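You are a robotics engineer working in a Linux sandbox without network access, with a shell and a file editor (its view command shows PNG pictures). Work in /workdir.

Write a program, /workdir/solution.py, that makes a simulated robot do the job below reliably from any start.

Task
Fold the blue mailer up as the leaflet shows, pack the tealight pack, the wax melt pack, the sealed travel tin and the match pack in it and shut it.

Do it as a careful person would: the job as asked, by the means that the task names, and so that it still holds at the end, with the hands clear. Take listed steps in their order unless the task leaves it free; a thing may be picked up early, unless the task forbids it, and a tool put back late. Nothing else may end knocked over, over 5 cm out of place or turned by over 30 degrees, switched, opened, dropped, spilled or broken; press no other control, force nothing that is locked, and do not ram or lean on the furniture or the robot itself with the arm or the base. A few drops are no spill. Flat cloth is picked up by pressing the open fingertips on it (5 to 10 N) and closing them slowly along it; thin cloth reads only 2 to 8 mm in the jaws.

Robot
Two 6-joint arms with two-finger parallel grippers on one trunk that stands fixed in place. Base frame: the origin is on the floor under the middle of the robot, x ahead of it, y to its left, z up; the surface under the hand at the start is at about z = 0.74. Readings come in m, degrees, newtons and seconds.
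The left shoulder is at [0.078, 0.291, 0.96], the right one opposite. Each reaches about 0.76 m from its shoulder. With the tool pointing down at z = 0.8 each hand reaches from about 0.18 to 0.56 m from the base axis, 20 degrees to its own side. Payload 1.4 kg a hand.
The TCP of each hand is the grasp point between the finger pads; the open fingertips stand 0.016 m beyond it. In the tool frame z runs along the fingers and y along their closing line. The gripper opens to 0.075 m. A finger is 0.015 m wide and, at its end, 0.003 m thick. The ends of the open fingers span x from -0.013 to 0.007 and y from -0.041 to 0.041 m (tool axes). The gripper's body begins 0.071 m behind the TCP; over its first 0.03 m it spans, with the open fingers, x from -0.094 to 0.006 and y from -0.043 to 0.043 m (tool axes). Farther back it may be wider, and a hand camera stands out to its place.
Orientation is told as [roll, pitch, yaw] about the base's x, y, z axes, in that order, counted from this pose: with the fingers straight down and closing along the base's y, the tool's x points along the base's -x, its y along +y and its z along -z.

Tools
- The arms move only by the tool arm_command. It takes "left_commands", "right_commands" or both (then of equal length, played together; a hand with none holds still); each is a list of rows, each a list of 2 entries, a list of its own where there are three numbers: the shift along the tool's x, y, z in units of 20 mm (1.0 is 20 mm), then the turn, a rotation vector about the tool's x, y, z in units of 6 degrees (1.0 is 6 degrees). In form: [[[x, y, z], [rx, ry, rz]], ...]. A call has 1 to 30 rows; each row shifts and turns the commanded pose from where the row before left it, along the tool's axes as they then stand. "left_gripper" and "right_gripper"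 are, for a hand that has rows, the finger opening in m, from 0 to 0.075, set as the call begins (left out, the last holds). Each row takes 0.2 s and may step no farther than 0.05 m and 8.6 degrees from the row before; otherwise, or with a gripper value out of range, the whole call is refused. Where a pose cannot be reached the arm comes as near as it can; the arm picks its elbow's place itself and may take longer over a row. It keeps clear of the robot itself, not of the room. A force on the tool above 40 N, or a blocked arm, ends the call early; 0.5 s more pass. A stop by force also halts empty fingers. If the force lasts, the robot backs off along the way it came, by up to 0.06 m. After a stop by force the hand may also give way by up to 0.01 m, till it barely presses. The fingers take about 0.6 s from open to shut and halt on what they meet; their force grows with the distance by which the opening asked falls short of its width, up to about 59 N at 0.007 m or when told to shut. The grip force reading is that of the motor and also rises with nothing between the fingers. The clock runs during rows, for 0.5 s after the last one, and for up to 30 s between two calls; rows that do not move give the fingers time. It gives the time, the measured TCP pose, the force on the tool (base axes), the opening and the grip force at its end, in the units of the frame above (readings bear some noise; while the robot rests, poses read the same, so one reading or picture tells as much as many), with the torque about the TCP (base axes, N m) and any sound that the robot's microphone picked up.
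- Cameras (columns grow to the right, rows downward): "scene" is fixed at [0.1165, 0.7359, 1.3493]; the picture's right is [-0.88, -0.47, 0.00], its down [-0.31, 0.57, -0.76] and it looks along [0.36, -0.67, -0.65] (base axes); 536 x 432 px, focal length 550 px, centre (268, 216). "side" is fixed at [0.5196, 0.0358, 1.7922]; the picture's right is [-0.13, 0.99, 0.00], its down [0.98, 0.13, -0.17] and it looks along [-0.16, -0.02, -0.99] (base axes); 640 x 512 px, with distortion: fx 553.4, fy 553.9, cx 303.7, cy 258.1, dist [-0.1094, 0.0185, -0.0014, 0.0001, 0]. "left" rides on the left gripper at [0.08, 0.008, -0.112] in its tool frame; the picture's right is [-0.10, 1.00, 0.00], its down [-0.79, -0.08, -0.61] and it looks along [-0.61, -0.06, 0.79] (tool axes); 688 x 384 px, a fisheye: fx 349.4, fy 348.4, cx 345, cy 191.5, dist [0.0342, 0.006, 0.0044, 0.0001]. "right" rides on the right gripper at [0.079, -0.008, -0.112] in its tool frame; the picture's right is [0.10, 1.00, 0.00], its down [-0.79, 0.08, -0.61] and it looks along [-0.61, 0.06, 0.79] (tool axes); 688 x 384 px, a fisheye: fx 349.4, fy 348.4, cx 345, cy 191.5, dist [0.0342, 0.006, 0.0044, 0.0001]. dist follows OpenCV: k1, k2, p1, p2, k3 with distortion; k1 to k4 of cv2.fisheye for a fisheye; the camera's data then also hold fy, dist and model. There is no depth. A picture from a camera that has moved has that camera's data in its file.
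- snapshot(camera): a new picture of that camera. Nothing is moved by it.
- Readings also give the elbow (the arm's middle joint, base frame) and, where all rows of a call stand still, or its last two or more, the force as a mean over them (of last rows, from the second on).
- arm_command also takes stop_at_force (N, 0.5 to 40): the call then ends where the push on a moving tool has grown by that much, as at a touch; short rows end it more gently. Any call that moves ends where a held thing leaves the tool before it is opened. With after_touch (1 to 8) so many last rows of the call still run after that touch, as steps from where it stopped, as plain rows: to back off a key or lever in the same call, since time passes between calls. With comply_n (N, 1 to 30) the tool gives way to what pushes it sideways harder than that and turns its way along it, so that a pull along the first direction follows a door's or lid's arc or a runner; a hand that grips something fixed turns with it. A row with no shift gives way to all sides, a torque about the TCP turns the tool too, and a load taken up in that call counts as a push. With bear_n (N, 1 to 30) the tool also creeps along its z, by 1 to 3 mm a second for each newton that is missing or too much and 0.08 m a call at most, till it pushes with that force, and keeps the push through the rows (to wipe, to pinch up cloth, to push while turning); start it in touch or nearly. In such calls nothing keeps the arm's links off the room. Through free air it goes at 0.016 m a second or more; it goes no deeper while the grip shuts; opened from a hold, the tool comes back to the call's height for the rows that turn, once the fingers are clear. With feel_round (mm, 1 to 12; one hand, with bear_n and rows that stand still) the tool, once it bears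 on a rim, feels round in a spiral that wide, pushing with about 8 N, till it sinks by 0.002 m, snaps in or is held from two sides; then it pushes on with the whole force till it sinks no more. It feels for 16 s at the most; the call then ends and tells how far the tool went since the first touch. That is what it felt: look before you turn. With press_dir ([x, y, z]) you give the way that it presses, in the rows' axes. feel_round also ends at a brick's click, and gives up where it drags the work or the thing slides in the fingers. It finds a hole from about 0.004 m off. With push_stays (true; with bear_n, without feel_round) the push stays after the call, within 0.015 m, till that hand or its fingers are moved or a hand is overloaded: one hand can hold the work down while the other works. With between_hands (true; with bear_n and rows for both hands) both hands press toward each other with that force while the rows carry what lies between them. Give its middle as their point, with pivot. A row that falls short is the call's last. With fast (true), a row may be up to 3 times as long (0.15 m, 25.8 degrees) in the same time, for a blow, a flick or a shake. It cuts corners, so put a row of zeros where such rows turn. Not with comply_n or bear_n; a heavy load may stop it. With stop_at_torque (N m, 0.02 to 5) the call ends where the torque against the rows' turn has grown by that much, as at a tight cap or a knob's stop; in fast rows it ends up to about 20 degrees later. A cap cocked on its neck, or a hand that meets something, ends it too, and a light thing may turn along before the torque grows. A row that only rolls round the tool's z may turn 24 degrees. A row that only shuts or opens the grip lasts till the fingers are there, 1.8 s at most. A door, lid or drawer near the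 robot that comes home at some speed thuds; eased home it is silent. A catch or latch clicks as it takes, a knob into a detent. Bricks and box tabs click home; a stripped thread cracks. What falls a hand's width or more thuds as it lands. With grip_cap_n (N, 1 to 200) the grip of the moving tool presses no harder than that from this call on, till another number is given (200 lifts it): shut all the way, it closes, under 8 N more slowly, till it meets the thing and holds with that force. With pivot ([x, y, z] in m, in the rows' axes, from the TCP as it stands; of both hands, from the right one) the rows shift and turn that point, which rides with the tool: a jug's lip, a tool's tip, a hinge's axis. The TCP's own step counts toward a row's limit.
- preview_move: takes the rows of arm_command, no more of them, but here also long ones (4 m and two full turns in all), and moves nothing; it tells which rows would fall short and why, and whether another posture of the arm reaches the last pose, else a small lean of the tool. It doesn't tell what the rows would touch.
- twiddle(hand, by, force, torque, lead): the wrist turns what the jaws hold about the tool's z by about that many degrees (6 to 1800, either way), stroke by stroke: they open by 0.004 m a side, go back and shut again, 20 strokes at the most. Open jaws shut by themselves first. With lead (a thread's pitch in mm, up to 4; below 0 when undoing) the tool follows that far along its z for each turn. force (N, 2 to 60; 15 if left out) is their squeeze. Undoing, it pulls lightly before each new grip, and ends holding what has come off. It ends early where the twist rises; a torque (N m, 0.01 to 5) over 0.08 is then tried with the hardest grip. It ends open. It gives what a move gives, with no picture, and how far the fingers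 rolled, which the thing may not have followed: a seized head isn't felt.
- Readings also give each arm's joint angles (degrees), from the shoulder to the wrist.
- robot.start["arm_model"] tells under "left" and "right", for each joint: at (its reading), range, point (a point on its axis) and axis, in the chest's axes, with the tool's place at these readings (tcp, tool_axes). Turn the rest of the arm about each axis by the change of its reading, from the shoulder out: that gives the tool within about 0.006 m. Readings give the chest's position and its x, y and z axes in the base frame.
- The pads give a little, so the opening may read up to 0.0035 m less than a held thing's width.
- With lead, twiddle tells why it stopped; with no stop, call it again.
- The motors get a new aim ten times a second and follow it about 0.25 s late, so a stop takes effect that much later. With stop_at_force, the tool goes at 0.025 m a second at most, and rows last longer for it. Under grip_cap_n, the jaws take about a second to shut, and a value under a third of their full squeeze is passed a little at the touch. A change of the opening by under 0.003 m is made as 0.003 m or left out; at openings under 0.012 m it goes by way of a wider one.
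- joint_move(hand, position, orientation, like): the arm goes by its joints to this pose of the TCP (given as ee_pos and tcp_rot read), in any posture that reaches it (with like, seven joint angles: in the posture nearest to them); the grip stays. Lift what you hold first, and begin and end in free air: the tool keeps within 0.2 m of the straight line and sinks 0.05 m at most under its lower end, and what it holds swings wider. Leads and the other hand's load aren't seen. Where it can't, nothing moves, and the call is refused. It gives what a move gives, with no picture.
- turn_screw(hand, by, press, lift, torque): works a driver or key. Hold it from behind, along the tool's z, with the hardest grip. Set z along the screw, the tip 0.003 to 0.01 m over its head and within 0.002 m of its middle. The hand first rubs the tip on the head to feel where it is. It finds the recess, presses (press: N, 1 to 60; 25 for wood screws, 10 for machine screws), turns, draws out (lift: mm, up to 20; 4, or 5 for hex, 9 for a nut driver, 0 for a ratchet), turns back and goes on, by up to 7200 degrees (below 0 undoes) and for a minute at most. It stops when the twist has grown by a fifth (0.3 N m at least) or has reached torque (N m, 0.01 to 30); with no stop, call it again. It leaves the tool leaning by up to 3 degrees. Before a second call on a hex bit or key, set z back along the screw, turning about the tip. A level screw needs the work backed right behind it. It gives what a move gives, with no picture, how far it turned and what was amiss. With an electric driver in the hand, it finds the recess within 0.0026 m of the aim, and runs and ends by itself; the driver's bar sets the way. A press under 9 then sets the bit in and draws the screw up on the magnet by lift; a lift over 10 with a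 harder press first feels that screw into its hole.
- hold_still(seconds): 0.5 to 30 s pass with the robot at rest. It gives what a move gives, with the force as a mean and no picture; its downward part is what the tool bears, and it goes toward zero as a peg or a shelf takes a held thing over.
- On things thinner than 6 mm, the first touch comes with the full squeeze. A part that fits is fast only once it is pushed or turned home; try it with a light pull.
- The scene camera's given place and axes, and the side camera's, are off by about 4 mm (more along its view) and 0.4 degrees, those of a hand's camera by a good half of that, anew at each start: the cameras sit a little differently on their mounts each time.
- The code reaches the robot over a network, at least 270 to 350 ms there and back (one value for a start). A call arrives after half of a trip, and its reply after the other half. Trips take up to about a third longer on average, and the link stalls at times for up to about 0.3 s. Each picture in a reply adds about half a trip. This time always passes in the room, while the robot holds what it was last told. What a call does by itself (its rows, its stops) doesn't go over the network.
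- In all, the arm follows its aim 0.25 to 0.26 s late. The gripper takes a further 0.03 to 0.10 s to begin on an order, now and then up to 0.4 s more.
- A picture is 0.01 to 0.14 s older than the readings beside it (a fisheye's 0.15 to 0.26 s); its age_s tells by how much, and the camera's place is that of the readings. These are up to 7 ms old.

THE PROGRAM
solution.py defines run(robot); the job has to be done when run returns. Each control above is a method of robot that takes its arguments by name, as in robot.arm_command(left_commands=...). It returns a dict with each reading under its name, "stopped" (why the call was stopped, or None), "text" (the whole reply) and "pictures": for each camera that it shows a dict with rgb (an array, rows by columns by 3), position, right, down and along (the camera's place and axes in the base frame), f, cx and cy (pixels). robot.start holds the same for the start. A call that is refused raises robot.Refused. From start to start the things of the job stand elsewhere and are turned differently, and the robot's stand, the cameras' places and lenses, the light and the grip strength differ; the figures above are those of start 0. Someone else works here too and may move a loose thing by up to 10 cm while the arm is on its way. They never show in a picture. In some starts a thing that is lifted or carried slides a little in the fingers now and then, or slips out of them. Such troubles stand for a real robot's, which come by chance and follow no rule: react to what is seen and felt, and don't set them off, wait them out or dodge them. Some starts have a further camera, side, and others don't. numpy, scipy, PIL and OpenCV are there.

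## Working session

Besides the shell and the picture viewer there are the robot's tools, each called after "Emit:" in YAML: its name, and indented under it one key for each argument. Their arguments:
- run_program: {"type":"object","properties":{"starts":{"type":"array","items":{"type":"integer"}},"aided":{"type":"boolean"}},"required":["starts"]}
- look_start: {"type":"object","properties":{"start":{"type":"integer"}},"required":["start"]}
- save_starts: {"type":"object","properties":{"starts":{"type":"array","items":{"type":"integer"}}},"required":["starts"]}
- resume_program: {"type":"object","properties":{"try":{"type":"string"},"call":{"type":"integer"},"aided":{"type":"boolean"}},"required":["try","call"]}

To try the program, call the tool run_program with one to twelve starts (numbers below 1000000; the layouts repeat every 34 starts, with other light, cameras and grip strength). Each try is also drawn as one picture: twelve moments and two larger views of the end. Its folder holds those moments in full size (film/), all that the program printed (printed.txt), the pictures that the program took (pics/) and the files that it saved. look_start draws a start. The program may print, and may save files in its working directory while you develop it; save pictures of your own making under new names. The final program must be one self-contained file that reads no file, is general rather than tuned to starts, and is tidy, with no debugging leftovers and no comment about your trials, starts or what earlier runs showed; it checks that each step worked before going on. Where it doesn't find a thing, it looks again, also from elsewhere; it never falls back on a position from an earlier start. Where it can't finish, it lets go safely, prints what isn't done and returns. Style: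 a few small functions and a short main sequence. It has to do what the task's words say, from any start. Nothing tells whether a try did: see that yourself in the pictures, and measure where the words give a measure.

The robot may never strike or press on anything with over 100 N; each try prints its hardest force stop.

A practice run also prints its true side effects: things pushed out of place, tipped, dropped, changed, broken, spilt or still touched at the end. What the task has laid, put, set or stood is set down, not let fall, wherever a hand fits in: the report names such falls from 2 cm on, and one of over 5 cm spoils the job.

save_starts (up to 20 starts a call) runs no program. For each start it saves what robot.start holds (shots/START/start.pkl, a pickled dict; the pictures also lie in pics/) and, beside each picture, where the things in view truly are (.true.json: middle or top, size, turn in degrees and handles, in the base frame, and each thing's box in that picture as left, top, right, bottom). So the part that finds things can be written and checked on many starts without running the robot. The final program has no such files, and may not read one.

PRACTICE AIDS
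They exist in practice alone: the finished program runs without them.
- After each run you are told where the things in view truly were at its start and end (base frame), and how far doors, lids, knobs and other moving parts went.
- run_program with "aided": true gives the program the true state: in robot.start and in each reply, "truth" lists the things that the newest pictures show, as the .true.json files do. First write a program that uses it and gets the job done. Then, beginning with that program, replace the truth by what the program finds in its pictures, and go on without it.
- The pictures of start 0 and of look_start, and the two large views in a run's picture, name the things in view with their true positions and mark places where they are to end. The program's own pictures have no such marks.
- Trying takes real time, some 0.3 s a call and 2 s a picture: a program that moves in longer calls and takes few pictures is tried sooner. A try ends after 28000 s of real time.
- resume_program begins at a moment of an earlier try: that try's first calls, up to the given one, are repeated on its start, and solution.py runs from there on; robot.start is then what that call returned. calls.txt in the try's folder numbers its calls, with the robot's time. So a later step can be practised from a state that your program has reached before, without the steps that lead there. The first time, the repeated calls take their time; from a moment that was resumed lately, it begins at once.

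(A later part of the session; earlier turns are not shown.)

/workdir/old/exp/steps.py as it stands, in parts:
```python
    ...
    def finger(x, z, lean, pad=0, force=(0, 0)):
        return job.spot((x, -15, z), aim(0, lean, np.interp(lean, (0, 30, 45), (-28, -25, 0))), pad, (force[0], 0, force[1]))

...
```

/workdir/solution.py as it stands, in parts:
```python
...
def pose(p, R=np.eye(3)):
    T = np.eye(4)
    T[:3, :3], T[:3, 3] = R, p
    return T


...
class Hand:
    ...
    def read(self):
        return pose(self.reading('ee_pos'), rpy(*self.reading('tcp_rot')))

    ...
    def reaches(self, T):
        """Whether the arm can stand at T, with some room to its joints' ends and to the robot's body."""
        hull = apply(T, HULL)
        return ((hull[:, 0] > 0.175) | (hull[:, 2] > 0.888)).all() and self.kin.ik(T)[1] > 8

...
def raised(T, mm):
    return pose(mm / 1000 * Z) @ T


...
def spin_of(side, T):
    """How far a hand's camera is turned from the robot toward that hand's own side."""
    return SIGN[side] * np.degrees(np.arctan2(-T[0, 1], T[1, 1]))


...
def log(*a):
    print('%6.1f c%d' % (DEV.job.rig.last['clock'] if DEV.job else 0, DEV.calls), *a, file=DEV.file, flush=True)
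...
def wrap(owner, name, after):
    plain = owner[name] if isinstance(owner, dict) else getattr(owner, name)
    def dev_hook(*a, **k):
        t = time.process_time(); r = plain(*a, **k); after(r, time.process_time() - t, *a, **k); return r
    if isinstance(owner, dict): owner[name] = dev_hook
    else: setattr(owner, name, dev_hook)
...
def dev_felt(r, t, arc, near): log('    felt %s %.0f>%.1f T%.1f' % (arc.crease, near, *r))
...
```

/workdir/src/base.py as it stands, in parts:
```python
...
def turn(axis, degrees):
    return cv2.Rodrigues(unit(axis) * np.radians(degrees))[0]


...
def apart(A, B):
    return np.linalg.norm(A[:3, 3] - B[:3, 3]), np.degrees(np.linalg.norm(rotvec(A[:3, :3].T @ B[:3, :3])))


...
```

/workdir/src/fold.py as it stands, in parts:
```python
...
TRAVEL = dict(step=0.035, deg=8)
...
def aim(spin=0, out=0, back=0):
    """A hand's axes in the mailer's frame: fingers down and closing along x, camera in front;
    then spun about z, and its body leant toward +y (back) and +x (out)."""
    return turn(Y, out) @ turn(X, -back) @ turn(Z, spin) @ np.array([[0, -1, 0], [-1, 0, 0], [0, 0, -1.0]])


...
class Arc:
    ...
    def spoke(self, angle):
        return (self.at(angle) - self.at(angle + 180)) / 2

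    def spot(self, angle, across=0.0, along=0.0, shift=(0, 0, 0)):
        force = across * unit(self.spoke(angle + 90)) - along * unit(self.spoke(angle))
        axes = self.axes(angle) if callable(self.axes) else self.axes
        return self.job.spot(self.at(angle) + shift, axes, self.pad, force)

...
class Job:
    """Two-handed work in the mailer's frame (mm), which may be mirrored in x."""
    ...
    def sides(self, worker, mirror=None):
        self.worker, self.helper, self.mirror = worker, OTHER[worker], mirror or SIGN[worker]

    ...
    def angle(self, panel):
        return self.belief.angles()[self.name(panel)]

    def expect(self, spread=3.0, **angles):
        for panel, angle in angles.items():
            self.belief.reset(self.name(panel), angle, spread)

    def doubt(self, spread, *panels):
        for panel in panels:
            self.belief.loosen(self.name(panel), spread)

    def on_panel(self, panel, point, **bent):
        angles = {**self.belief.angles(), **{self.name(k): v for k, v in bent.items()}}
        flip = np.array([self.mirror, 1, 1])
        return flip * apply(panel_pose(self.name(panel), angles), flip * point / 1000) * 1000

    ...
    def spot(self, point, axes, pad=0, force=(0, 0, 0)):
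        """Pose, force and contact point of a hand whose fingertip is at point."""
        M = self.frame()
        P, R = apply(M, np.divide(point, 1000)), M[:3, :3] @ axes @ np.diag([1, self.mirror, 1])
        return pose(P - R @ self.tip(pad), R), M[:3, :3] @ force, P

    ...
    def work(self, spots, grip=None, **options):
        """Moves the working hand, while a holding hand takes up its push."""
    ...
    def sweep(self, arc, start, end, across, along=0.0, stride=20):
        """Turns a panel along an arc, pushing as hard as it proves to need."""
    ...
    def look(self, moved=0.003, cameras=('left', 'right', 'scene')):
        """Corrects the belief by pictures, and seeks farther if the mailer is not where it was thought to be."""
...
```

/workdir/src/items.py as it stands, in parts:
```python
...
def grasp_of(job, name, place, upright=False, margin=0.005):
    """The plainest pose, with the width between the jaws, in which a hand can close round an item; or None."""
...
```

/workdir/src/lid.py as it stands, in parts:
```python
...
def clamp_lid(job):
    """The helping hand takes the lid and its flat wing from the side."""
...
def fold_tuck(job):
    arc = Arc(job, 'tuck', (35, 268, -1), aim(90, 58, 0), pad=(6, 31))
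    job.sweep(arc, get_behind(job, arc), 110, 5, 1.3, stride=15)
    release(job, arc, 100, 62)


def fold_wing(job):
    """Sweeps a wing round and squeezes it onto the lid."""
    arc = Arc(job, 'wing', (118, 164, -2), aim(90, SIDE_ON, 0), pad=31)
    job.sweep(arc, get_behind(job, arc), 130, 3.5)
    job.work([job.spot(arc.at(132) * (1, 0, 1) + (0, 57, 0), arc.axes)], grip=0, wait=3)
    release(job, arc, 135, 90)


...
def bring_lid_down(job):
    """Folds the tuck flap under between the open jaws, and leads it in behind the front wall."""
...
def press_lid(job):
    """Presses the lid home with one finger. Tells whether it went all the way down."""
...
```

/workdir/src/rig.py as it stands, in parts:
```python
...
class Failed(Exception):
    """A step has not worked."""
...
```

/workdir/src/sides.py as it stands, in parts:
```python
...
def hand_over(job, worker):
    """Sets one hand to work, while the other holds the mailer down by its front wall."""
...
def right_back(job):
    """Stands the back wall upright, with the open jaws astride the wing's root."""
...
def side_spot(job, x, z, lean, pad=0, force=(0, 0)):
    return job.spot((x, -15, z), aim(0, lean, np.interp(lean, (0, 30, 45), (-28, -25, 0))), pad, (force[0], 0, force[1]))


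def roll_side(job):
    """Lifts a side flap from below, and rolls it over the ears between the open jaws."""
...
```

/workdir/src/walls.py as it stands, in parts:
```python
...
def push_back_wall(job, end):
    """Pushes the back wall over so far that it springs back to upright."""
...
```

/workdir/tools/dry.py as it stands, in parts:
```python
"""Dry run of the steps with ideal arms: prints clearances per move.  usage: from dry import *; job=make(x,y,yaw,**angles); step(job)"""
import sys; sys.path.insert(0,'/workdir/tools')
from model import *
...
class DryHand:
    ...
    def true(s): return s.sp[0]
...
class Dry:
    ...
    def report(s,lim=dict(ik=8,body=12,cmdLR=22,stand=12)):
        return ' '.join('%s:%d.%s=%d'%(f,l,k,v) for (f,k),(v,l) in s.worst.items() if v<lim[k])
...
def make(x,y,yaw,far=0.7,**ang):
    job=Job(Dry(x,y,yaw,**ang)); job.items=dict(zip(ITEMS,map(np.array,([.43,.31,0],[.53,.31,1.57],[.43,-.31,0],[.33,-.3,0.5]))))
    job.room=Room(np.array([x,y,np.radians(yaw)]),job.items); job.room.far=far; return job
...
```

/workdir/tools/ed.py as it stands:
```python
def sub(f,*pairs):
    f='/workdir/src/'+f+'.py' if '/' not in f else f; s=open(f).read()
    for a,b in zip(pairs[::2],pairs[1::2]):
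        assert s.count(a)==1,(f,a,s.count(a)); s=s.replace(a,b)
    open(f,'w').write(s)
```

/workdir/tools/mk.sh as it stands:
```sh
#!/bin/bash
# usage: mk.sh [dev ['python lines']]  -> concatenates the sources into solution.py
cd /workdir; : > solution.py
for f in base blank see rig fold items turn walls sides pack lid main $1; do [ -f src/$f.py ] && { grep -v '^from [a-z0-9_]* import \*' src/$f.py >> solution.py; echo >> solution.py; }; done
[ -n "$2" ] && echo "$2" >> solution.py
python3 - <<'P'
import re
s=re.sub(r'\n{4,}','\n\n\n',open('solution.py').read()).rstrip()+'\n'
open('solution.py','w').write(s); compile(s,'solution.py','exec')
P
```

```bash
cd /workdir; cat > /tmp/p3.py <<'E'
import sys; sys.path.insert(0,'/workdir/tools')
from ed import sub
sub('fold','along=0.0, stride=20):','along=0.0, stride=20, limit=26):',
'''            across = min(26, max(felt, across + 0.2 * np.radians(aimed - reached) * np.linalg.norm(arc.spoke(aimed))))
            self.expect(**{arc.crease: reached})
            if aimed == end and reached > end - 1.5:
                break
        if reached < end - 12:
''','''            self.expect(**{arc.crease: reached})
            if aimed == end and (reached > end - 1.5 or across == limit):
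                break
            across = min(limit, max(felt, across + 0.2 * np.radians(aimed - reached) * np.linalg.norm(arc.spoke(aimed))))
        if reached < end - 16:
''','''        self.items, self.room, self.latched, self.packed, self.carried = {}, None, set(), set(), None
''','''        self.items, self.room, self.carried = {}, None, None
        self.rolled, self.latched, self.packed = set(), set(), set()
''')
sub('walls','def push_back_wall(job, end):','def push_back_wall(job, end, limit):','job.sweep(arc, start, end, 1.5, stride=18)','job.sweep(arc, start, end, 1.5, stride=18, limit=limit)',
'''    for end in (146, 151, 156):
        if job.angle('back') < 85:
            push_back_wall(job, end)
''','''    for end, limit in ((146, 20.5), (151, 23), (156, 26)):
        if job.angle('back') < 85:
            push_back_wall(job, end, limit)
''')
sub('sides','''    """Stands the back wall upright, with the open jaws astride the wing's root."""
    def jaws(x, y, push=0.0):
        return job.spot((x, y, 80), turn(X, -10) @ aim(92, 56, 0), (0, -37.5), -push * Y)
''','''    """With the open jaws astride a wing: stands the back wall upright, and eases the wing back out of the side flap's way."""
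    def jaws(x, y, push=0.0, z=80, pad=-37.5):
        return job.spot((x, y, z), turn(X, -10) @ aim(92, 56, 0), (0, pad), -push * Y)
''','''    job.doubt(4, 'lid')
    job.look()
''','''    job.doubt(4, 'lid')
    job.look()
    if job.on_panel('wing', (108, 171, 2.5))[1] < 55:
        job.work([jaws(x, y, 0, 112, 37.5) for x, y in ((165, 25), (108, 25), (108, 45))], step=0.015)
        job.work([jaws(108, 58, 0, 112, 37.5)], step=0.005, wait=3)
        job.work([jaws(x, 25, 0, 112, 37.5) for x in (108, 165)], step=0.015)
        job.expect(3, back=88)
        job.look()
''','''        raise Failed('a side flap does not roll over')
    job.work([side_spot(job, *stage, 23, (0, -3)) for stage in ((55, 63, 28), (53, 50, 15), (52, 38, 5), (52, 30, 0))], step=0.008)
    job.expect(8, outer=90, top=68, inner=100)
''','''        raise Failed('a side flap does not roll over')


def raise_side(job):
    """Stands a side flap up again that has been rolled and has sprung back."""
    job.expect(8, top=42, inner=66)
    job.work([side_spot(job, 200, 80, 45, -31), side_spot(job, 160, 30, 45, -31)], grip=62, **TRAVEL)
    job.work([side_spot(job, *stage, -31, (-2, 0)) for stage in ((150, 30, 45), (124, 34, 45), (108, 42, 42), (96, 44, 35))], step=0.012)


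def curl_side(job):
    """Takes the inner wall down inside the ears with one finger."""
    if apart(job.rig.hands[job.helper].true(), job.holding[0])[0] > 0.011:
        job.look(0.01)
    job.work([side_spot(job, *stage, 23, (0, -3)) for stage in ((55, 63, 28), (53, 50, 15), (52, 38, 5), (52, 30, 0))], grip=46, step=0.008)
    job.expect(8, outer=90, top=68, inner=100)
    job.rolled.add(job.worker)
''','''        if job.angle('outer') < 72 or job.angle('top') + job.angle('inner') < 150:
            roll_side(job)
        else:
''','''        if job.angle('outer') < 72 or job.angle('top') + job.angle('inner') < 150:
            raise_side(job) if worker in job.rolled else roll_side(job)
            curl_side(job)
        else:
''')
E
python3 /tmp/p3.py; cat > /tmp/d8.py <<'E'
import sys; sys.path.insert(0,'/workdir/tools')
from dry import *
import lid as Lid
F=dict(fearL=96,fearR=96,bearL=96,bearR=96,front=90,back=91,lid=3,tuck=3)
job=make(0.42,0,-90,far=0.61,**F); job.rig.on=False; hand_over(job,'R'); job.rig.on=True
_l=Job.look
def lk(job,*a,**k):
    if job.angle('back')==86: job.expect(back=91)
Job.look=lk
right_back(job); job.expect(outer=48); raise_side(job); job.expect(outer=90,top=42,inner=66); curl_side(job)
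print('---- lid')
F=dict(outerL=90,outerR=90,topL=80,topR=80,innerL=99,innerR=99,fearL=90,fearR=90,bearL=90,bearR=90,front=90,back=89)
job=make(0.392,0,-90,far=0.61,lid=0,tuck=3,**F); job.latched={'L','R'}; job.sides('R'); job.rig.quiet=True; clamp_lid(job); fold_tuck(job); job.expect(tuck=34); fold_tuck(job); fold_wing(job); job.expect(wing=70); fold_wing(job); print(job.rig.report())
job=make(0.392,0,-90,far=0.61,lid=0,tuck=60,wingL=92,wingR=92,**F); job.latched={'L','R'}; job.sides('L')
_f=Lid.felt_lid
def fl(job):
    r=_f(job); print('felt',np.round(r)); job.expect(lid=r[0],tuck=min(r[1],125) if r[1]>60 else 95); return r
Lid.felt_lid=fl
bring_lid_down(job); print(press_lid(job))
E
python3 /tmp/d8.py | cut -c1-200
```

```text
 6 right_back:68 L fearL:f=11(@0) L front:f=0(@0)
 7 right_back:69 L fearL:f=11(@0) L front:f=0(@0) R lid:f=12(@1) R wingR:f=0(@1)
 8 right_back:70 L fearL:f=11(@0) L front:f=0(@0)
 9 right_back:75 L fearL:f=11(@0) L front:f=0(@0) R wingR:f=0(@2)
10 right_back:76 L fearL:f=11(@0) L front:f=0(@0) R wingR:f=0(@0)
11 right_back:77 L fearL:f=11(@0) L front:f=0(@0) R wingR:f=2(@0)
12 raise_side:108 L fearL:f=11(@0) L front:f=0(@0)
13 raise_side:109 L fearL:f=11(@0) L front:f=0(@0) R fearR:f=7(@3) R innerR:f=0(@2) R lid:f=11(@2) R outerR:f=0(@1) R topR:f=1(@1) R wingR:f=0(@1) R wingR:rail=0(@1)
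14 curl_side:116 L fearL:f=11(@0) L front:f=0(@0) LR=37(j6/j6@3) R fearR:f=7(@0) R innerR:f=0(@1) R outerR:f=0(@0) R topR:f=4(@3) cmdLR=50(j6/j6@3)
---- lid

 1 bring_lid_down:137 
 2 hover:123 
 3 steady:99 R fearR:f=2(@1) R front:f=1(@1) R innerR:f=0(@1) R outerR:f=0(@1) R topR:f=0(@1)
 4 bring_lid_down:142 R fearR:f=2(@0) R front:f=1(@0) R innerR:f=0(@0) R outerR:f=0(@0) R topR:f=0(@0)
 5 bring_lid_down:143 L lid:f=1(@2) L tuck:f=0(@1) R fearR:f=2(@0) R front:f=1(@0) R innerR:f=0(@0) R outerR:f=0(@0) R topR:f=0(@0)
 6 bring_lid_down:152 L lid:f=9(@0) L tuck:f=0(@0) R fearR:f=2(@0) R front:f=1(@0) R innerR:f=0(@0) R outerR:f=0(@0) R topR:f=0(@0)
felt [ 16. 113.]
 7 bring_lid_down:152 L lid:f=0(@0) L tuck:f=0(@0) R fearR:f=2(@0) R front:f=1(@0) R innerR:f=0(@0) R outerR:f=0(@0) R topR:f=0(@0)
felt [ 21. 113.]
 8 bring_lid_down:152 L lid:f=0(@0) L tuck:f=0(@0) R fearR:f=2(@0) R front:f=1(@0) R innerR:f=0(@0) R outerR:f=0(@0) R topR:f=0(@0)
felt [ 26. 113.]
 9 bring_lid_down:152 L lid:f=0(@0) L tuck:f=0(@0) R fearR:f=2(@0) R front:f=1(@0) R innerR:f=0(@0) R outerR:f=0(@0) R topR:f=0(@0)
felt [ 31. 120.]
10 bring_lid_down:152 L lid:f=0(@0) L tuck:f=1(@0) R fearR:f=2(@0) R front:f=1(@0) R innerR:f=0(@0) R outerR:f=0(@0) R topR:f=0(@0)
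felt [ 34. 120.]
11 bring_lid_down:152 L lid:f=0(@0) L tuck:f=1(@0) R fearR:f=2(@0) R front:f=1(@0) R innerR:f=0(@0) R outerR:f=0(@0) R topR:f=0(@0)
felt [ 39. 120.]
12 bring_lid_down:152 L lid:f=0(@0) L tuck:f=2(@0) R fearR:f=2(@0) R front:f=1(@0) R innerR:f=0(@0) R outerR:f=0(@0) R topR:f=0(@0)
felt [ 45. 120.]
13 bring_lid_down:149 R fearR:f=5(@0) R front:f=2(@0) R innerR:f=1(@0) R outerR:f=3(@0) R topR:f=0(@0) R wingR:f=11(@0)
14 bring_lid_down:152 L lid:f=0(@0) L tuck:f=2(@0)
felt [ 52. 120.]
15 bring_lid_down:152 L lid:f=0(@0) L tuck:f=2(@0)
felt [ 58. 120.]
16 bring_lid_down:152 L lid:f=0(@0) L tuck:f=2(@0)
felt [ 64. 120.]
17 bring_lid_down:152 L front:f=11(@0) L lid:f=0(@0) L tuck:f=1(@0)
felt [ 69. 120.]
18 bring_lid_down:152 L front:f=7(@0) L lid:f=0(@0) L tuck:f=1(@0)
felt [ 72. 120.]
19 bring_lid_down:156 L front:f=7(@0) L lid:f=0(@0) L tuck:f=2(@0)
20 press_lid:161 L lid:f=0(@0)
felt [78. 29.]
21 press_lid:164 L lid:f=0(@0)
felt [90.  1.]
22 press_lid:166 L lid:f=0(@0)
True
```

```bash
cd /workdir; cat > /tmp/p4.py <<'E'
import sys; sys.path.insert(0,'/workdir/tools')
from ed import sub
sub('sides','''    job.work([side_spot(job, 200, 80, 45, -31), side_spot(job, 160, 30, 45, -31)], grip=62, **TRAVEL)
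    job.work([side_spot(job, *stage, -31, (-2, 0)) for stage in ((150, 30, 45), (124, 34, 45), (108, 42, 42), (96, 44, 35))], step=0.012)
''','''    job.work([side_spot(job, 200, 90, 40, -31), side_spot(job, 160, 33, 40, -31)], grip=62, **TRAVEL)
    job.work([side_spot(job, *stage, -31, (-2, 0)) for stage in ((146, 32, 37), (124, 35, 33), (108, 42, 31), (96, 44, 30))], step=0.012)
''')
E
python3 /tmp/p4.py; python3 /tmp/d8.py | cut -c1-200 | sed -n 7,9p; cat > /tmp/g1.py <<'E'
import sys,pickle,json,glob; sys.path.insert(0,'/workdir/tools')
from dry import *
job=make(0.392,0,-90,far=0.61)
for name,side in (('sealed travel tin',-1),('wax melt pack',1)):
  for y in (0.15,0.23,0.31,0.4,0.48):
    o=''
    for x in np.arange(0.2,0.78,0.04):
        job.room.far=0.72
        g=[grasp_of(job,name,np.array([x,side*y,a])) is not None for a in (0,0.8,1.57,2.4)]; u=[grasp_of(job,name,np.array([x,side*y,a]),True) is not None for a in (0,0.8,1.57,2.4)]
        o+=' %d/%d'%(sum(g),sum(u))
    print(name[:6],y,o)
print(np.arange(0.2,0.78,0.04))
E
python3 /tmp/g1.py
```

```text
12 raise_side:108 L fearL:f=11(@0) L front:f=0(@0) R innerR:f=9(@1)
13 raise_side:109 L fearL:f=11(@0) L front:f=0(@0) R fearR:f=7(@3) R innerR:f=0(@0) R outerR:f=0(@1) R topR:f=0(@1)
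14 curl_side:116 L fearL:f=11(@0) L front:f=0(@0) LR=37(j6/j6@3) R fearR:f=7(@0) R innerR:f=0(@1) R outerR:f=0(@0) R topR:f=4(@3) cmdLR=50(j6/j6@3)
sealed 0.15  4/0 4/4 4/4 4/4 4/4 4/4 4/4 4/4 4/4 4/0 4/0 4/0 4/0 0/0 0/0
sealed 0.23  4/0 4/4 4/4 4/4 4/4 4/4 4/4 4/4 4/4 4/0 4/0 4/0 4/0 4/0 0/0
sealed 0.31  4/0 4/4 4/4 4/4 4/4 4/4 4/4 4/4 4/4 4/4 4/0 4/0 4/0 4/0 0/0
sealed 0.4  4/0 4/4 4/4 4/4 4/4 4/4 4/4 4/4 4/4 4/4 4/0 4/0 4/0 4/0 0/0
sealed 0.48  4/0 4/0 4/4 4/4 4/4 4/4 4/4 4/4 4/4 4/0 4/0 4/0 4/0 0/0 0/0
wax me 0.15  4/0 4/1 4/4 4/4 4/4 4/4 4/4 4/4 4/2 4/0 4/0 4/0 4/0 0/0 0/0
wax me 0.23  4/0 4/1 4/4 4/4 4/4 4/4 4/4 4/4 4/4 4/0 4/0 4/0 4/0 3/0 0/0
wax me 0.31  4/0 4/1 4/4 4/4 4/4 4/4 4/4 4/4 4/4 4/1 4/0 4/0 3/0 3/0 0/0
wax me 0.4  4/0 4/1 4/4 4/4 4/4 4/4 4/4 4/4 4/3 4/1 4/0 4/0 3/0 3/0 0/0
wax me 0.48  4/0 4/0 4/3 4/3 4/3 4/3 4/4 4/4 4/1 4/0 4/0 3/0 3/0 0/0 0/0
[0.2  0.24 0.28 0.32 0.36 0.4  0.44 0.48 0.52 0.56 0.6  0.64 0.68 0.72 0.76]
```

```bash
cd /workdir; cat > /tmp/p5.py <<'E'
import sys; sys.path.insert(0,'/workdir/tools')
from ed import sub
sub('items','''        goal = next((T for T in goals if -60 < spin_of(side, T) < 120 and hand.reaches(T) and hand.reaches(raised(T, 40))), start)
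''','''        goal = next((T for T in goals if -60 < spin_of(side, T) < 120 and all(map(hand.reaches, (T, raised(T, 40), T @ pose(-0.07 * Z))))), start)
''')
sub('dev','''def dev_pause(''','''def dev_wedge(r, t, job): log('    wedge lid %.0f tuck %.0f' % r)
wrap(globals(), 'felt_lid', dev_wedge)
def dev_pause(''',"def dev_felt(r, t, arc, near): log(","def dev_felt(r, t, arc, near):\n    if arc.axes is not None: log(")
E
python3 /tmp/p5.py; tools/mk.sh dev 'DEV.retry=True'; python3 -c "import ast;ast.parse(open('solution.py').read())"; python3 -m pyflakes solution.py 2>/dev/null | head; cp -r src old/src_068
```

```text
(no output)
```

Emit:
run_program:
  starts: [1,2,6,7,8,9,11,26,3,15,17,19]
  aided: true

```text
start 1: the program ran to its end; ended at 1076 s after 628 calls; force stops 0; side effects: none; picture: runs/068_start1/film.png
truly, at the start (base frame, m): blue mailer middle [0.404, 0.16, 0.741], turned 165.0 degrees; tealight pack middle [0.368, 0.424, 0.749], turned -6.0 degrees; blue mailer inside top [0.403, 0.156, 0.743], turned 165.0 degrees; wax melt pack middle [0.461, 0.346, 0.749], turned -92.0 degrees; sealed travel tin middle [0.395, -0.284, 0.75], turned 174.0 degrees; match pack middle [0.491, -0.186, 0.748], turned -36.0 degrees; blue mailer right front ear middle [0.315, 0.274, 0.741], turned to -0.0 degrees (shut 90.0, open 0.0); blue mailer front wall middle [0.427, 0.245, 0.741], turned to 0.0 degrees (shut 90.0, open 0.0); blue mailer right outer wall middle [0.286, 0.192, 0.741], turned to -0.0 degrees (shut 90.0, open 0.0); blue mailer right lid wing middle [0.258, 0.018, 0.741], turned to 0.0 degrees (shut 90.0, open 0.0); blue mailer right wall top middle [0.255, 0.201, 0.741], turned to 0.0 degrees (shut 90.0,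 open 0.0); blue mailer lid middle [0.358, -0.008, 0.741], turned to -0.0 degrees (shut 90.0, open 0.0); blue mailer tuck flap middle [0.337, -0.088, 0.741], turned to -0.0 degrees (shut 90.0, open 0.0); blue mailer right inner wall middle [0.224, 0.209, 0.741], turned to 0.0 degrees (shut 90.0, open 0.0); blue mailer left front ear middle [0.539, 0.213, 0.741], turned to -0.0 degrees (shut 90.0, open 0.0); blue mailer right back ear middle [0.27, 0.107, 0.741], turned to 0.0 degrees (shut 90.0, open 0.0)
truly, at the end (base frame, m): blue mailer middle [0.36, -0.005, 0.741], turned -97.0 degrees; tealight pack middle [0.395, 0.008, 0.752], turned -97.0 degrees; blue mailer inside top [0.364, -0.005, 0.743], turned -97.0 degrees; wax melt pack middle [0.338, 0.02, 0.752], turned -95.0 degrees; sealed travel tin middle [0.38, -0.067, 0.753], turned -177.0 degrees; match pack middle [0.333, -0.054, 0.751], turned 84.0 degrees; blue votive cup middle [0.34, -0.46, 0.766], turned -90.0 degrees; blue mailer right lid wing middle [0.404, -0.114, 0.858], turned to 15.2 degrees (shut 90.0, open 0.0); white votive cup middle [0.44, -0.46, 0.766], turned -90.0 degrees; blue mailer right wall top middle [0.349, -0.094, 0.8], turned to 81.1 degrees (shut 90.0, open 0.0); blue mailer left wall top middle [0.372, 0.085, 0.8], turned to 81.0 degrees (shut 90.0, open 0.0); blue mailer right outer wall middle [0.348, -0.098, 0.771], turned to 89.6 degrees (shut 90.0, open 0.0); green votive cup middle [0.34, -0.56, 0.766], turned -90.0 degrees; blue mailer left lid wing middle [0.435, 0.09, 0.858], turned to 1.2 degrees (shut 90.0, open 0.0); blue mailer right inner wall middle [0.349, -0.091, 0.772], turned to 98.1 degrees (shut 90.0, open 0.0); blue mailer left outer wall middle [0.372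, 0.088, 0.771], turned to 89.6 degrees (shut 90.0, open 0.0)
truly, parts that move: blue mailer right front ear turns from 90 (shut) to 0 (open) degrees: -0 at the start, -30.7 to 166 on the way, 89.5 at the end; blue mailer front wall turns from 90 (shut) to 0 (open) degrees: 0 at the start, 0 to 147.7 on the way, 90.3 at the end; blue mailer right outer wall turns from 90 (shut) to 0 (open) degrees: -0 at the start, -0 to 90.6 on the way, 89.6 at the end; blue mailer right lid wing turns from 90 (shut) to 0 (open) degrees: 0 at the start, 0 to 50 on the way, 15.2 at the end; blue mailer right wall top turns from 90 (shut) to 0 (open) degrees: 0 at the start, 0 to 98.8 on the way, 81.1 at the end; blue mailer lid turns from 90 (shut) to 0 (open) degrees: -0 at the start, -17.9 to 35.3 on the way, -2.6 at the end; blue mailer tuck flap turns from 90 (shut) to 0 (open) degrees: -0 at the start, -0 to 86.3 on the way, 43.6 at the end; blue mailer right inner wall turns from 90 (shut) to 0 (open) degrees: 0 at the start, 0 to 110.1 on the way, 98.1 at the end
retry at 848 c488: the mailer does not look as it should
retry at 899 c518: a hand could not get to its place
retry at 966 c559: the mailer does not look as it should
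retry at 1050 c614: the mailer does not look as it should
FAILED in fold_flaps at 1074.5 the mailer does not look as it should

start 2: the program ran to its end; ended at 1001 s after 569 calls; force stops 0; side effects: none; picture: runs/068_start2/film.png
truly, at the start (base frame, m): blue mailer middle [0.312, -0.066, 0.741], turned -109.0 degrees; tealight pack middle [0.271, 0.24, 0.749], turned -80.0 degrees; blue mailer inside top [0.316, -0.067, 0.743], turned -109.0 degrees; wax melt pack middle [0.51, 0.255, 0.749], turned -25.0 degrees; sealed travel tin middle [0.273, -0.382, 0.75], turned -158.0 degrees; match pack middle [0.598, -0.283, 0.748], turned -77.0 degrees; blue mailer left wall top middle [0.362, 0.08, 0.741], turned to 0.0 degrees (shut 90.0, open 0.0); blue mailer left inner wall middle [0.372, 0.111, 0.741], turned to 0.0 degrees (shut 90.0, open 0.0); blue mailer left outer wall middle [0.351, 0.05, 0.741], turned to -0.0 degrees (shut 90.0, open 0.0); blue mailer left front ear middle [0.267, 0.072, 0.741], turned to -0.0 degrees (shut 90.0, open 0.0); blue mailer left back ear middle [0.431, 0.016, 0.741], turned to 0.0 degrees (shut 90.0, open 0.0); blue mailer front wall middle [0.229, -0.038, 0.741], turned to 0.0 degrees (shut 90.0, open 0.0); blue mailer right outer wall middle [0.272, -0.182, 0.741], turned to -0.0 degrees (shut 90.0, open 0.0); blue mailer right wall top middle [0.262, -0.213, 0.741], turned to 0.0 degrees (shut 90.0, open 0.0); blue mailer right back ear middle [0.357, -0.204, 0.741], turned to 0.0 degrees (shut 90.0, open 0.0); blue mailer back wall middle [0.395, -0.095, 0.741], turned to -0.0 degrees (shut 90.0, open 0.0)
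truly, at the end (base frame, m): blue mailer left wall top middle [0.406, 0.1, 0.8], turned to 80.1 degrees (shut 90.0, open 0.0); blue mailer right wall top middle [0.391, -0.08, 0.8], turned to 82.5 degrees (shut 90.0, open 0.0); blue mailer left outer wall middle [0.406, 0.103, 0.771], turned to 89.6 degrees (shut 90.0, open 0.0); blue mailer left inner wall middle [0.406, 0.096, 0.772], turned to 99.1 degrees (shut 90.0, open 0.0); blue mailer right outer wall middle [0.391, -0.083, 0.771], turned to 89.6 degrees (shut 90.0, open 0.0); blue mailer right inner wall middle [0.391, -0.076, 0.772], turned to 96.7 degrees (shut 90.0, open 0.0); blue votive cup middle [0.34, -0.61, 0.766], turned -90.0 degrees; blue mailer front wall middle [0.339, 0.015, 0.77], turned to 89.1 degrees (shut 90.0, open 0.0); blue mailer tuck flap middle [0.342, 0.015, 0.769], turned to 88.6 degrees (shut 90.0, open 0.0); blue mailer lid middle [0.399, 0.01, 0.797], turned to 91.0 degrees (shut 90.0, open 0.0); white votive cup middle [0.44, -0.61, 0.766], turned -90.0 degrees; blue mailer back wall middle [0.457, 0.005, 0.771], turned to 91.3 degrees (shut 90.0, open 0.0); green votive cup middle [0.34, -0.71, 0.766], turned -90.0 degrees; red votive cup middle [0.44, -0.71, 0.766], turned -90.0 degrees
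truly, parts that move: blue mailer left wall top turns from 90 (shut) to 0 (open) degrees: 0 at the start, 0 to 99.1 on the way, 80.1 at the end; blue mailer left inner wall turns from 90 (shut) to 0 (open) degrees: 0 at the start, 0 to 111 on the way, 99.1 at the end; blue mailer left outer wall turns from 90 (shut) to 0 (open) degrees: -0 at the start, -0 to 90.6 on the way, 89.6 at the end; blue mailer left front ear turns from 90 (shut) to 0 (open) degrees: -0 at the start, -2.7 to 166.6 on the way, 89.5 at the end; blue mailer left back ear turns from 90 (shut) to 0 (open) degrees: 0 at the start, -27.9 to 171.3 on the way, 89.5 at the end; blue mailer front wall turns from 90 (shut) to 0 (open) degrees: 0 at the start, 0 to 135.8 on the way, 89.1 at the end; blue mailer right outer wall turns from 90 (shut) to 0 (open) degrees: -0 at the start, -0 to 90.6 on the way, 89.6 at the end; blue mailer right wall top turns from 90 (shut) to 0 (open) degrees: 0 at the start, 0 to 98.9 on the way, 82.5 at the end
retry at 814 c449: stopped in row 9 (right hand): the arm was blocked; the commanded pose
END 996.0

start 6: the program ran to its end; ended at 1117 s after 621 calls; force stops 0; side effects: none; picture: runs/068_start6/film.png
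truly, at the start (base frame, m): blue mailer middle [0.387, 0.045, 0.741], turned 32.0 degrees; tealight pack middle [0.316, 0.408, 0.749], turned -76.0 degrees; blue mailer inside top [0.385, 0.049, 0.743], turned 32.0 degrees; wax melt pack middle [0.457, 0.42, 0.749], turned 178.0 degrees; sealed travel tin middle [0.224, -0.147, 0.75], turned 100.0 degrees; match pack middle [0.429, -0.24, 0.748], turned -46.0 degrees; blue mailer lid middle [0.295, 0.194, 0.741], turned to -0.0 degrees (shut 90.0, open 0.0); blue mailer tuck flap middle [0.252, 0.264, 0.741], turned to -0.0 degrees (shut 90.0, open 0.0); blue mailer left wall top middle [0.256, -0.036, 0.741], turned to 0.0 degrees (shut 90.0, open 0.0); blue mailer right lid wing middle [0.382, 0.249, 0.741], turned to 0.0 degrees (shut 90.0, open 0.0); blue mailer left inner wall middle [0.229, -0.053, 0.741], turned to 0.0 degrees (shut 90.0, open 0.0); blue mailer left outer wall middle [0.283, -0.019, 0.741], turned to -0.0 degrees (shut 90.0, open 0.0); blue mailer left front ear middle [0.334, -0.089, 0.741], turned to -0.0 degrees (shut 90.0, open 0.0); blue mailer left back ear middle [0.243, 0.058, 0.741], turned to 0.0 degrees (shut 90.0, open 0.0); blue mailer back wall middle [0.341, 0.12, 0.741], turned to -0.0 degrees (shut 90.0, open 0.0); blue mailer right back ear middle [0.44, 0.18, 0.741], turned to 0.0 degrees (shut 90.0, open 0.0)
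truly, at the end (base frame, m): blue votive cup middle [0.29, -0.41, 0.766], turned -90.0 degrees; white votive cup middle [0.39, -0.41, 0.766], turned -90.0 degrees; green votive cup middle [0.29, -0.51, 0.766], turned -90.0 degrees; red votive cup middle [0.39, -0.51, 0.766], turned -90.0 degrees; blue mailer left wall top middle [0.386, 0.099, 0.8], turned to 79.8 degrees (shut 90.0, open 0.0); blue mailer left outer wall middle [0.386, 0.102, 0.771], turned to 89.6 degrees (shut 90.0, open 0.0); blue mailer right wall top middle [0.383, -0.081, 0.8], turned to 82.5 degrees (shut 90.0, open 0.0); blue mailer left inner wall middle [0.386, 0.095, 0.772], turned to 99.3 degrees (shut 90.0, open 0.0); blue mailer left lid wing middle [0.385, 0.09, 0.776], turned to 92.4 degrees (shut 90.0, open 0.0); blue mailer right outer wall middle [0.383, -0.085, 0.771], turned to 89.6 degrees (shut 90.0, open 0.0); blue mailer right inner wall middle [0.383, -0.078, 0.772], turned to 96.7 degrees (shut 90.0, open 0.0); blue mailer right lid wing middle [0.383, -0.073, 0.776], turned to 91.8 degrees (shut 90.0, open 0.0); blue mailer front wall middle [0.325, 0.01, 0.77], turned to 89.1 degrees (shut 90.0, open 0.0); blue mailer tuck flap middle [0.328, 0.01, 0.769], turned to 88.6 degrees (shut 90.0, open 0.0); blue mailer lid middle [0.385, 0.009, 0.797], turned to 91.0 degrees (shut 90.0, open 0.0); blue mailer back wall middle [0.443, 0.008, 0.771], turned to 91.3 degrees (shut 90.0, open 0.0)
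truly, parts that move: blue mailer lid turns from 90 (shut) to 0 (open) degrees: -0 at the start, -6.6 to 91 on the way, 91 at the end; blue mailer tuck flap turns from 90 (shut) to 0 (open) degrees: -0 at the start, -0.3 to 146.6 on the way, 88.6 at the end; blue mailer left wall top turns from 90 (shut) to 0 (open) degrees: 0 at the start, 0 to 98.3 on the way, 79.8 at the end; blue mailer right lid wing turns from 90 (shut) to 0 (open) degrees: 0 at the start, 0 to 172 on the way, 91.8 at the end; blue mailer left inner wall turns from 90 (shut) to 0 (open) degrees: 0 at the start, 0 to 111 on the way, 99.3 at the end; blue mailer left outer wall turns from 90 (shut) to 0 (open) degrees: -0 at the start, -0 to 90.6 on the way, 89.6 at the end; blue mailer left front ear turns from 90 (shut) to 0 (open) degrees: -0 at the start, -27.1 to 166.4 on the way, 89.5 at the end; blue mailer left back ear turns from 90 (shut) to 0 (open) degrees: 0 at the start, -25 to 172 on the way, 89.5 at the end
retry at 850 c460: the tuck does not fold
retry at 1041 c576: the lid does not stay shut
END 1111.3

start 7: the program ran to its end; ended at 1057 s after 610 calls; force stops 0; side effects: none; picture: runs/068_start7/film.png
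truly, at the start (base frame, m): blue mailer middle [0.429, 0.11, 0.741], turned -119.0 degrees; tealight pack middle [0.348, 0.393, 0.749], turned -66.0 degrees; blue mailer inside top [0.433, 0.108, 0.743], turned -119.0 degrees; wax melt pack middle [0.631, 0.334, 0.749], turned -49.0 degrees; sealed travel tin middle [0.519, -0.223, 0.75], turned 86.0 degrees; match pack middle [0.7, -0.176, 0.748], turned -47.0 degrees; blue mailer left front ear middle [0.409, 0.254, 0.741], turned to -0.0 degrees (shut 90.0, open 0.0); blue mailer front wall middle [0.352, 0.153, 0.741], turned to 0.0 degrees (shut 90.0, open 0.0); blue mailer left outer wall middle [0.488, 0.218, 0.741], turned to -0.0 degrees (shut 90.0, open 0.0); blue mailer left wall top middle [0.503, 0.246, 0.741], turned to 0.0 degrees (shut 90.0, open 0.0); blue mailer left inner wall middle [0.519, 0.274, 0.741], turned to 0.0 degrees (shut 90.0, open 0.0); blue mailer left back ear middle [0.561, 0.171, 0.741], turned to 0.0 degrees (shut 90.0, open 0.0); blue mailer right front ear middle [0.297, 0.05, 0.741], turned to -0.0 degrees (shut 90.0, open 0.0); blue votive cup middle [0.44, -0.46, 0.766], turned -90.0 degrees; blue mailer back wall middle [0.506, 0.068, 0.741], turned to -0.0 degrees (shut 90.0, open 0.0); blue mailer right outer wall middle [0.37, 0.003, 0.741], turned to -0.0 degrees (shut 90.0, open 0.0)
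truly, at the end (base frame, m): blue mailer middle [0.423, -0.023, 0.741], turned -84.0 degrees; tealight pack middle [0.452, 0.007, 0.752], turned -88.0 degrees; blue mailer inside top [0.427, -0.022, 0.743], turned -84.0 degrees; wax melt pack middle [0.403, 0.008, 0.752], turned -87.0 degrees; sealed travel tin middle [0.45, -0.066, 0.753], turned 140.0 degrees; match pack middle [0.404, -0.065, 0.751], turned 91.0 degrees; blue votive cup middle [0.439, -0.463, 0.766], turned -88.0 degrees; blue mailer right wall top middle [0.432, -0.113, 0.8], turned to 82.0 degrees (shut 90.0, open 0.0); blue mailer right outer wall middle [0.432, -0.116, 0.771], turned to 89.6 degrees (shut 90.0, open 0.0); blue mailer right lid wing middle [0.475, -0.1, 0.86], turned to 91.5 degrees (shut 90.0, open 0.0); blue mailer right inner wall middle [0.432, -0.109, 0.772], turned to 97.2 degrees (shut 90.0, open 0.0); blue mailer left wall top middle [0.415, 0.067, 0.799], turned to 94.0 degrees (shut 90.0, open 0.0); blue mailer left lid wing middle [0.483, 0.086, 0.857], turned to -11.6 degrees (shut 90.0, open 0.0); green votive cup middle [0.44, -0.56, 0.766], turned -90.0 degrees; blue mailer left outer wall middle [0.414, 0.07, 0.771], turned to 89.5 degrees (shut 90.0, open 0.0); white votive cup middle [0.54, -0.46, 0.766], turned -90.0 degrees
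truly, parts that move: blue mailer left front ear turns from 90 (shut) to 0 (open) degrees: -0 at the start, -23.8 to 166.7 on the way, 89.5 at the end; blue mailer front wall turns from 90 (shut) to 0 (open) degrees: 0 at the start, 0 to 145.4 on the way, 90 at the end; blue mailer left outer wall turns from 90 (shut) to 0 (open) degrees: -0 at the start, -0 to 90.6 on the way, 89.5 at the end; blue mailer left wall top turns from 90 (shut) to 0 (open) degrees: 0 at the start, 0 to 99 on the way, 94 at the end; blue mailer left inner wall turns from 90 (shut) to 0 (open) degrees: 0 at the start, 0 to 111.4 on the way, 85.3 at the end; blue mailer left back ear turns from 90 (shut) to 0 (open) degrees: 0 at the start, -27.9 to 172 on the way, 89.5 at the end; blue mailer right front ear turns from 90 (shut) to 0 (open) degrees: -0 at the start, -23.8 to 166.5 on the way, 89.5 at the end; blue mailer back wall turns from 90 (shut) to 0 (open) degrees: -0 at the start, -0 to 146.5 on the way, 89.4 at the end
retry at 911 c523: the lid does not stay shut
retry at 955 c548: the left hand cannot reach that far
retry at 994 c572: the left hand cannot reach that far
retry at 1032 c596: the left hand cannot reach that far
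FAILED in shut_lid at 1055.7 the left hand cannot reach that far

start 8: the program ran to its end; ended at 929 s after 533 calls; force stops 0; side effects: none; picture: runs/068_start8/film.png
truly, at the start (base frame, m): blue mailer middle [0.379, 0.016, 0.741], turned 151.0 degrees; tealight pack middle [0.56, 0.225, 0.749], turned 84.0 degrees; blue mailer inside top [0.377, 0.013, 0.743], turned 151.0 degrees; wax melt pack middle [0.478, 0.338, 0.749], turned 137.0 degrees; sealed travel tin middle [0.572, -0.278, 0.75], turned 31.0 degrees; match pack middle [0.321, -0.416, 0.748], turned 123.0 degrees; blue mailer right front ear middle [0.32, 0.149, 0.741], turned to -0.0 degrees (shut 90.0, open 0.0); blue mailer left lid wing middle [0.382, -0.187, 0.741], turned to 0.0 degrees (shut 90.0, open 0.0); blue mailer right outer wall middle [0.272, 0.077, 0.741], turned to -0.0 degrees (shut 90.0, open 0.0); blue mailer right wall top middle [0.244, 0.092, 0.741], turned to -0.0 degrees (shut 90.0, open 0.0); blue mailer lid middle [0.293, -0.136, 0.741], turned to -0.0 degrees (shut 90.0, open 0.0); blue mailer right inner wall middle [0.216, 0.108, 0.741], turned to -0.0 degrees (shut 90.0, open 0.0); blue mailer left back ear middle [0.437, -0.116, 0.741], turned to 0.0 degrees (shut 90.0, open 0.0); blue mailer tuck flap middle [0.252, -0.208, 0.741], turned to -0.0 degrees (shut 90.0, open 0.0); blue mailer back wall middle [0.335, -0.06, 0.741], turned to -0.0 degrees (shut 90.0, open 0.0); blue mailer front wall middle [0.422, 0.093, 0.741], turned to 0.0 degrees (shut 90.0, open 0.0)
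truly, at the end (base frame, m): blue mailer middle [0.419, -0.002, 0.742], turned -81.0 degrees; tealight pack middle [0.449, 0.034, 0.753], turned 101.0 degrees; blue mailer inside top [0.423, -0.001, 0.743], turned -81.0 degrees; wax melt pack middle [0.396, 0.026, 0.752], turned 98.0 degrees; sealed travel tin middle [0.458, -0.04, 0.753], turned 96.0 degrees; match pack middle [0.416, -0.053, 0.751], turned -71.0 degrees; blue mailer left lid wing middle [0.416, 0.102, 0.837], turned to -11.4 degrees (shut 90.0, open 0.0); blue mailer left wall top middle [0.405, 0.087, 0.799], turned to 94.9 degrees (shut 90.0, open 0.0); blue mailer left outer wall middle [0.405, 0.091, 0.771], turned to 89.6 degrees (shut 90.0, open 0.0); blue votive cup middle [0.39, -0.56, 0.766], turned -90.0 degrees; blue mailer left inner wall middle [0.406, 0.084, 0.77], turned to 84.8 degrees (shut 90.0, open 0.0); blue mailer right lid wing middle [0.43, -0.083, 0.817], turned to 90.3 degrees (shut 90.0, open 0.0); blue mailer right wall top middle [0.433, -0.091, 0.8], turned to 80.6 degrees (shut 90.0, open 0.0); blue mailer right outer wall middle [0.434, -0.094, 0.771], turned to 89.6 degrees (shut 90.0, open 0.0); blue mailer right inner wall middle [0.433, -0.087, 0.772], turned to 98.6 degrees (shut 90.0, open 0.0); blue mailer tuck flap middle [0.369, -0.01, 0.887], turned to -15.3 degrees (shut 90.0, open 0.0)
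truly, parts that move: blue mailer right front ear turns from 90 (shut) to 0 (open) degrees: -0 at the start, -27.7 to 166.2 on the way, 89.7 at the end; blue mailer left lid wing turns from 90 (shut) to 0 (open) degrees: 0 at the start, -25.6 to 2.9 on the way, -11.4 at the end; blue mailer right outer wall turns from 90 (shut) to 0 (open) degrees: -0 at the start, -0.6 to 90.6 on the way, 89.6 at the end; blue mailer right wall top turns from 90 (shut) to 0 (open) degrees: -0 at the start, -0 to 98.9 on the way, 80.6 at the end; blue mailer lid turns from 90 (shut) to 0 (open) degrees: -0 at the start, -16.2 to 88.7 on the way, 52.8 at the end; blue mailer right inner wall turns from 90 (shut) to 0 (open) degrees: -0 at the start, -0 to 111.1 on the way, 98.6 at the end; blue mailer left back ear turns from 90 (shut) to 0 (open) degrees: 0 at the start, -46.5 to 170.9 on the way, 89.5 at the end; blue mailer tuck flap turns from 90 (shut) to 0 (open) degrees: -0 at the start, -55.9 to 71 on the way, -15.3 at the end
END 922.5

start 9: the program ran to its end; ended at 977 s after 563 calls; force stops 0; side effects: none; picture: runs/068_start9/film.png
truly, at the start (base frame, m): blue mailer middle [0.388, -0.082, 0.741], turned -102.0 degrees; tealight pack middle [0.548, 0.188, 0.749], turned -55.0 degrees; blue mailer inside top [0.392, -0.083, 0.743], turned -102.0 degrees; wax melt pack middle [0.518, 0.333, 0.749], turned -175.0 degrees; sealed travel tin middle [0.693, -0.228, 0.75], turned 172.0 degrees; match pack middle [0.526, -0.31, 0.748], turned 34.0 degrees; blue mailer right outer wall middle [0.361, -0.201, 0.741], turned to -0.0 degrees (shut 90.0, open 0.0); blue mailer right wall top middle [0.354, -0.233, 0.741], turned to 0.0 degrees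 (shut 90.0, open 0.0); blue mailer right inner wall middle [0.347, -0.264, 0.741], turned to 0.0 degrees (shut 90.0, open 0.0); blue mailer right back ear middle [0.447, -0.214, 0.741], turned to 0.0 degrees (shut 90.0, open 0.0); blue mailer left front ear middle [0.328, 0.05, 0.741], turned to -0.0 degrees (shut 90.0, open 0.0); blue mailer right front ear middle [0.278, -0.176, 0.741], turned to -0.0 degrees (shut 90.0, open 0.0); blue mailer left inner wall middle [0.428, 0.101, 0.741], turned to 0.0 degrees (shut 90.0, open 0.0); blue mailer left wall top middle [0.421, 0.07, 0.741], turned to 0.0 degrees (shut 90.0, open 0.0); blue mailer left outer wall middle [0.414, 0.038, 0.741], turned to -0.0 degrees (shut 90.0, open 0.0); blue mailer back wall middle [0.474, -0.101, 0.741], turned to -0.0 degrees (shut 90.0, open 0.0)
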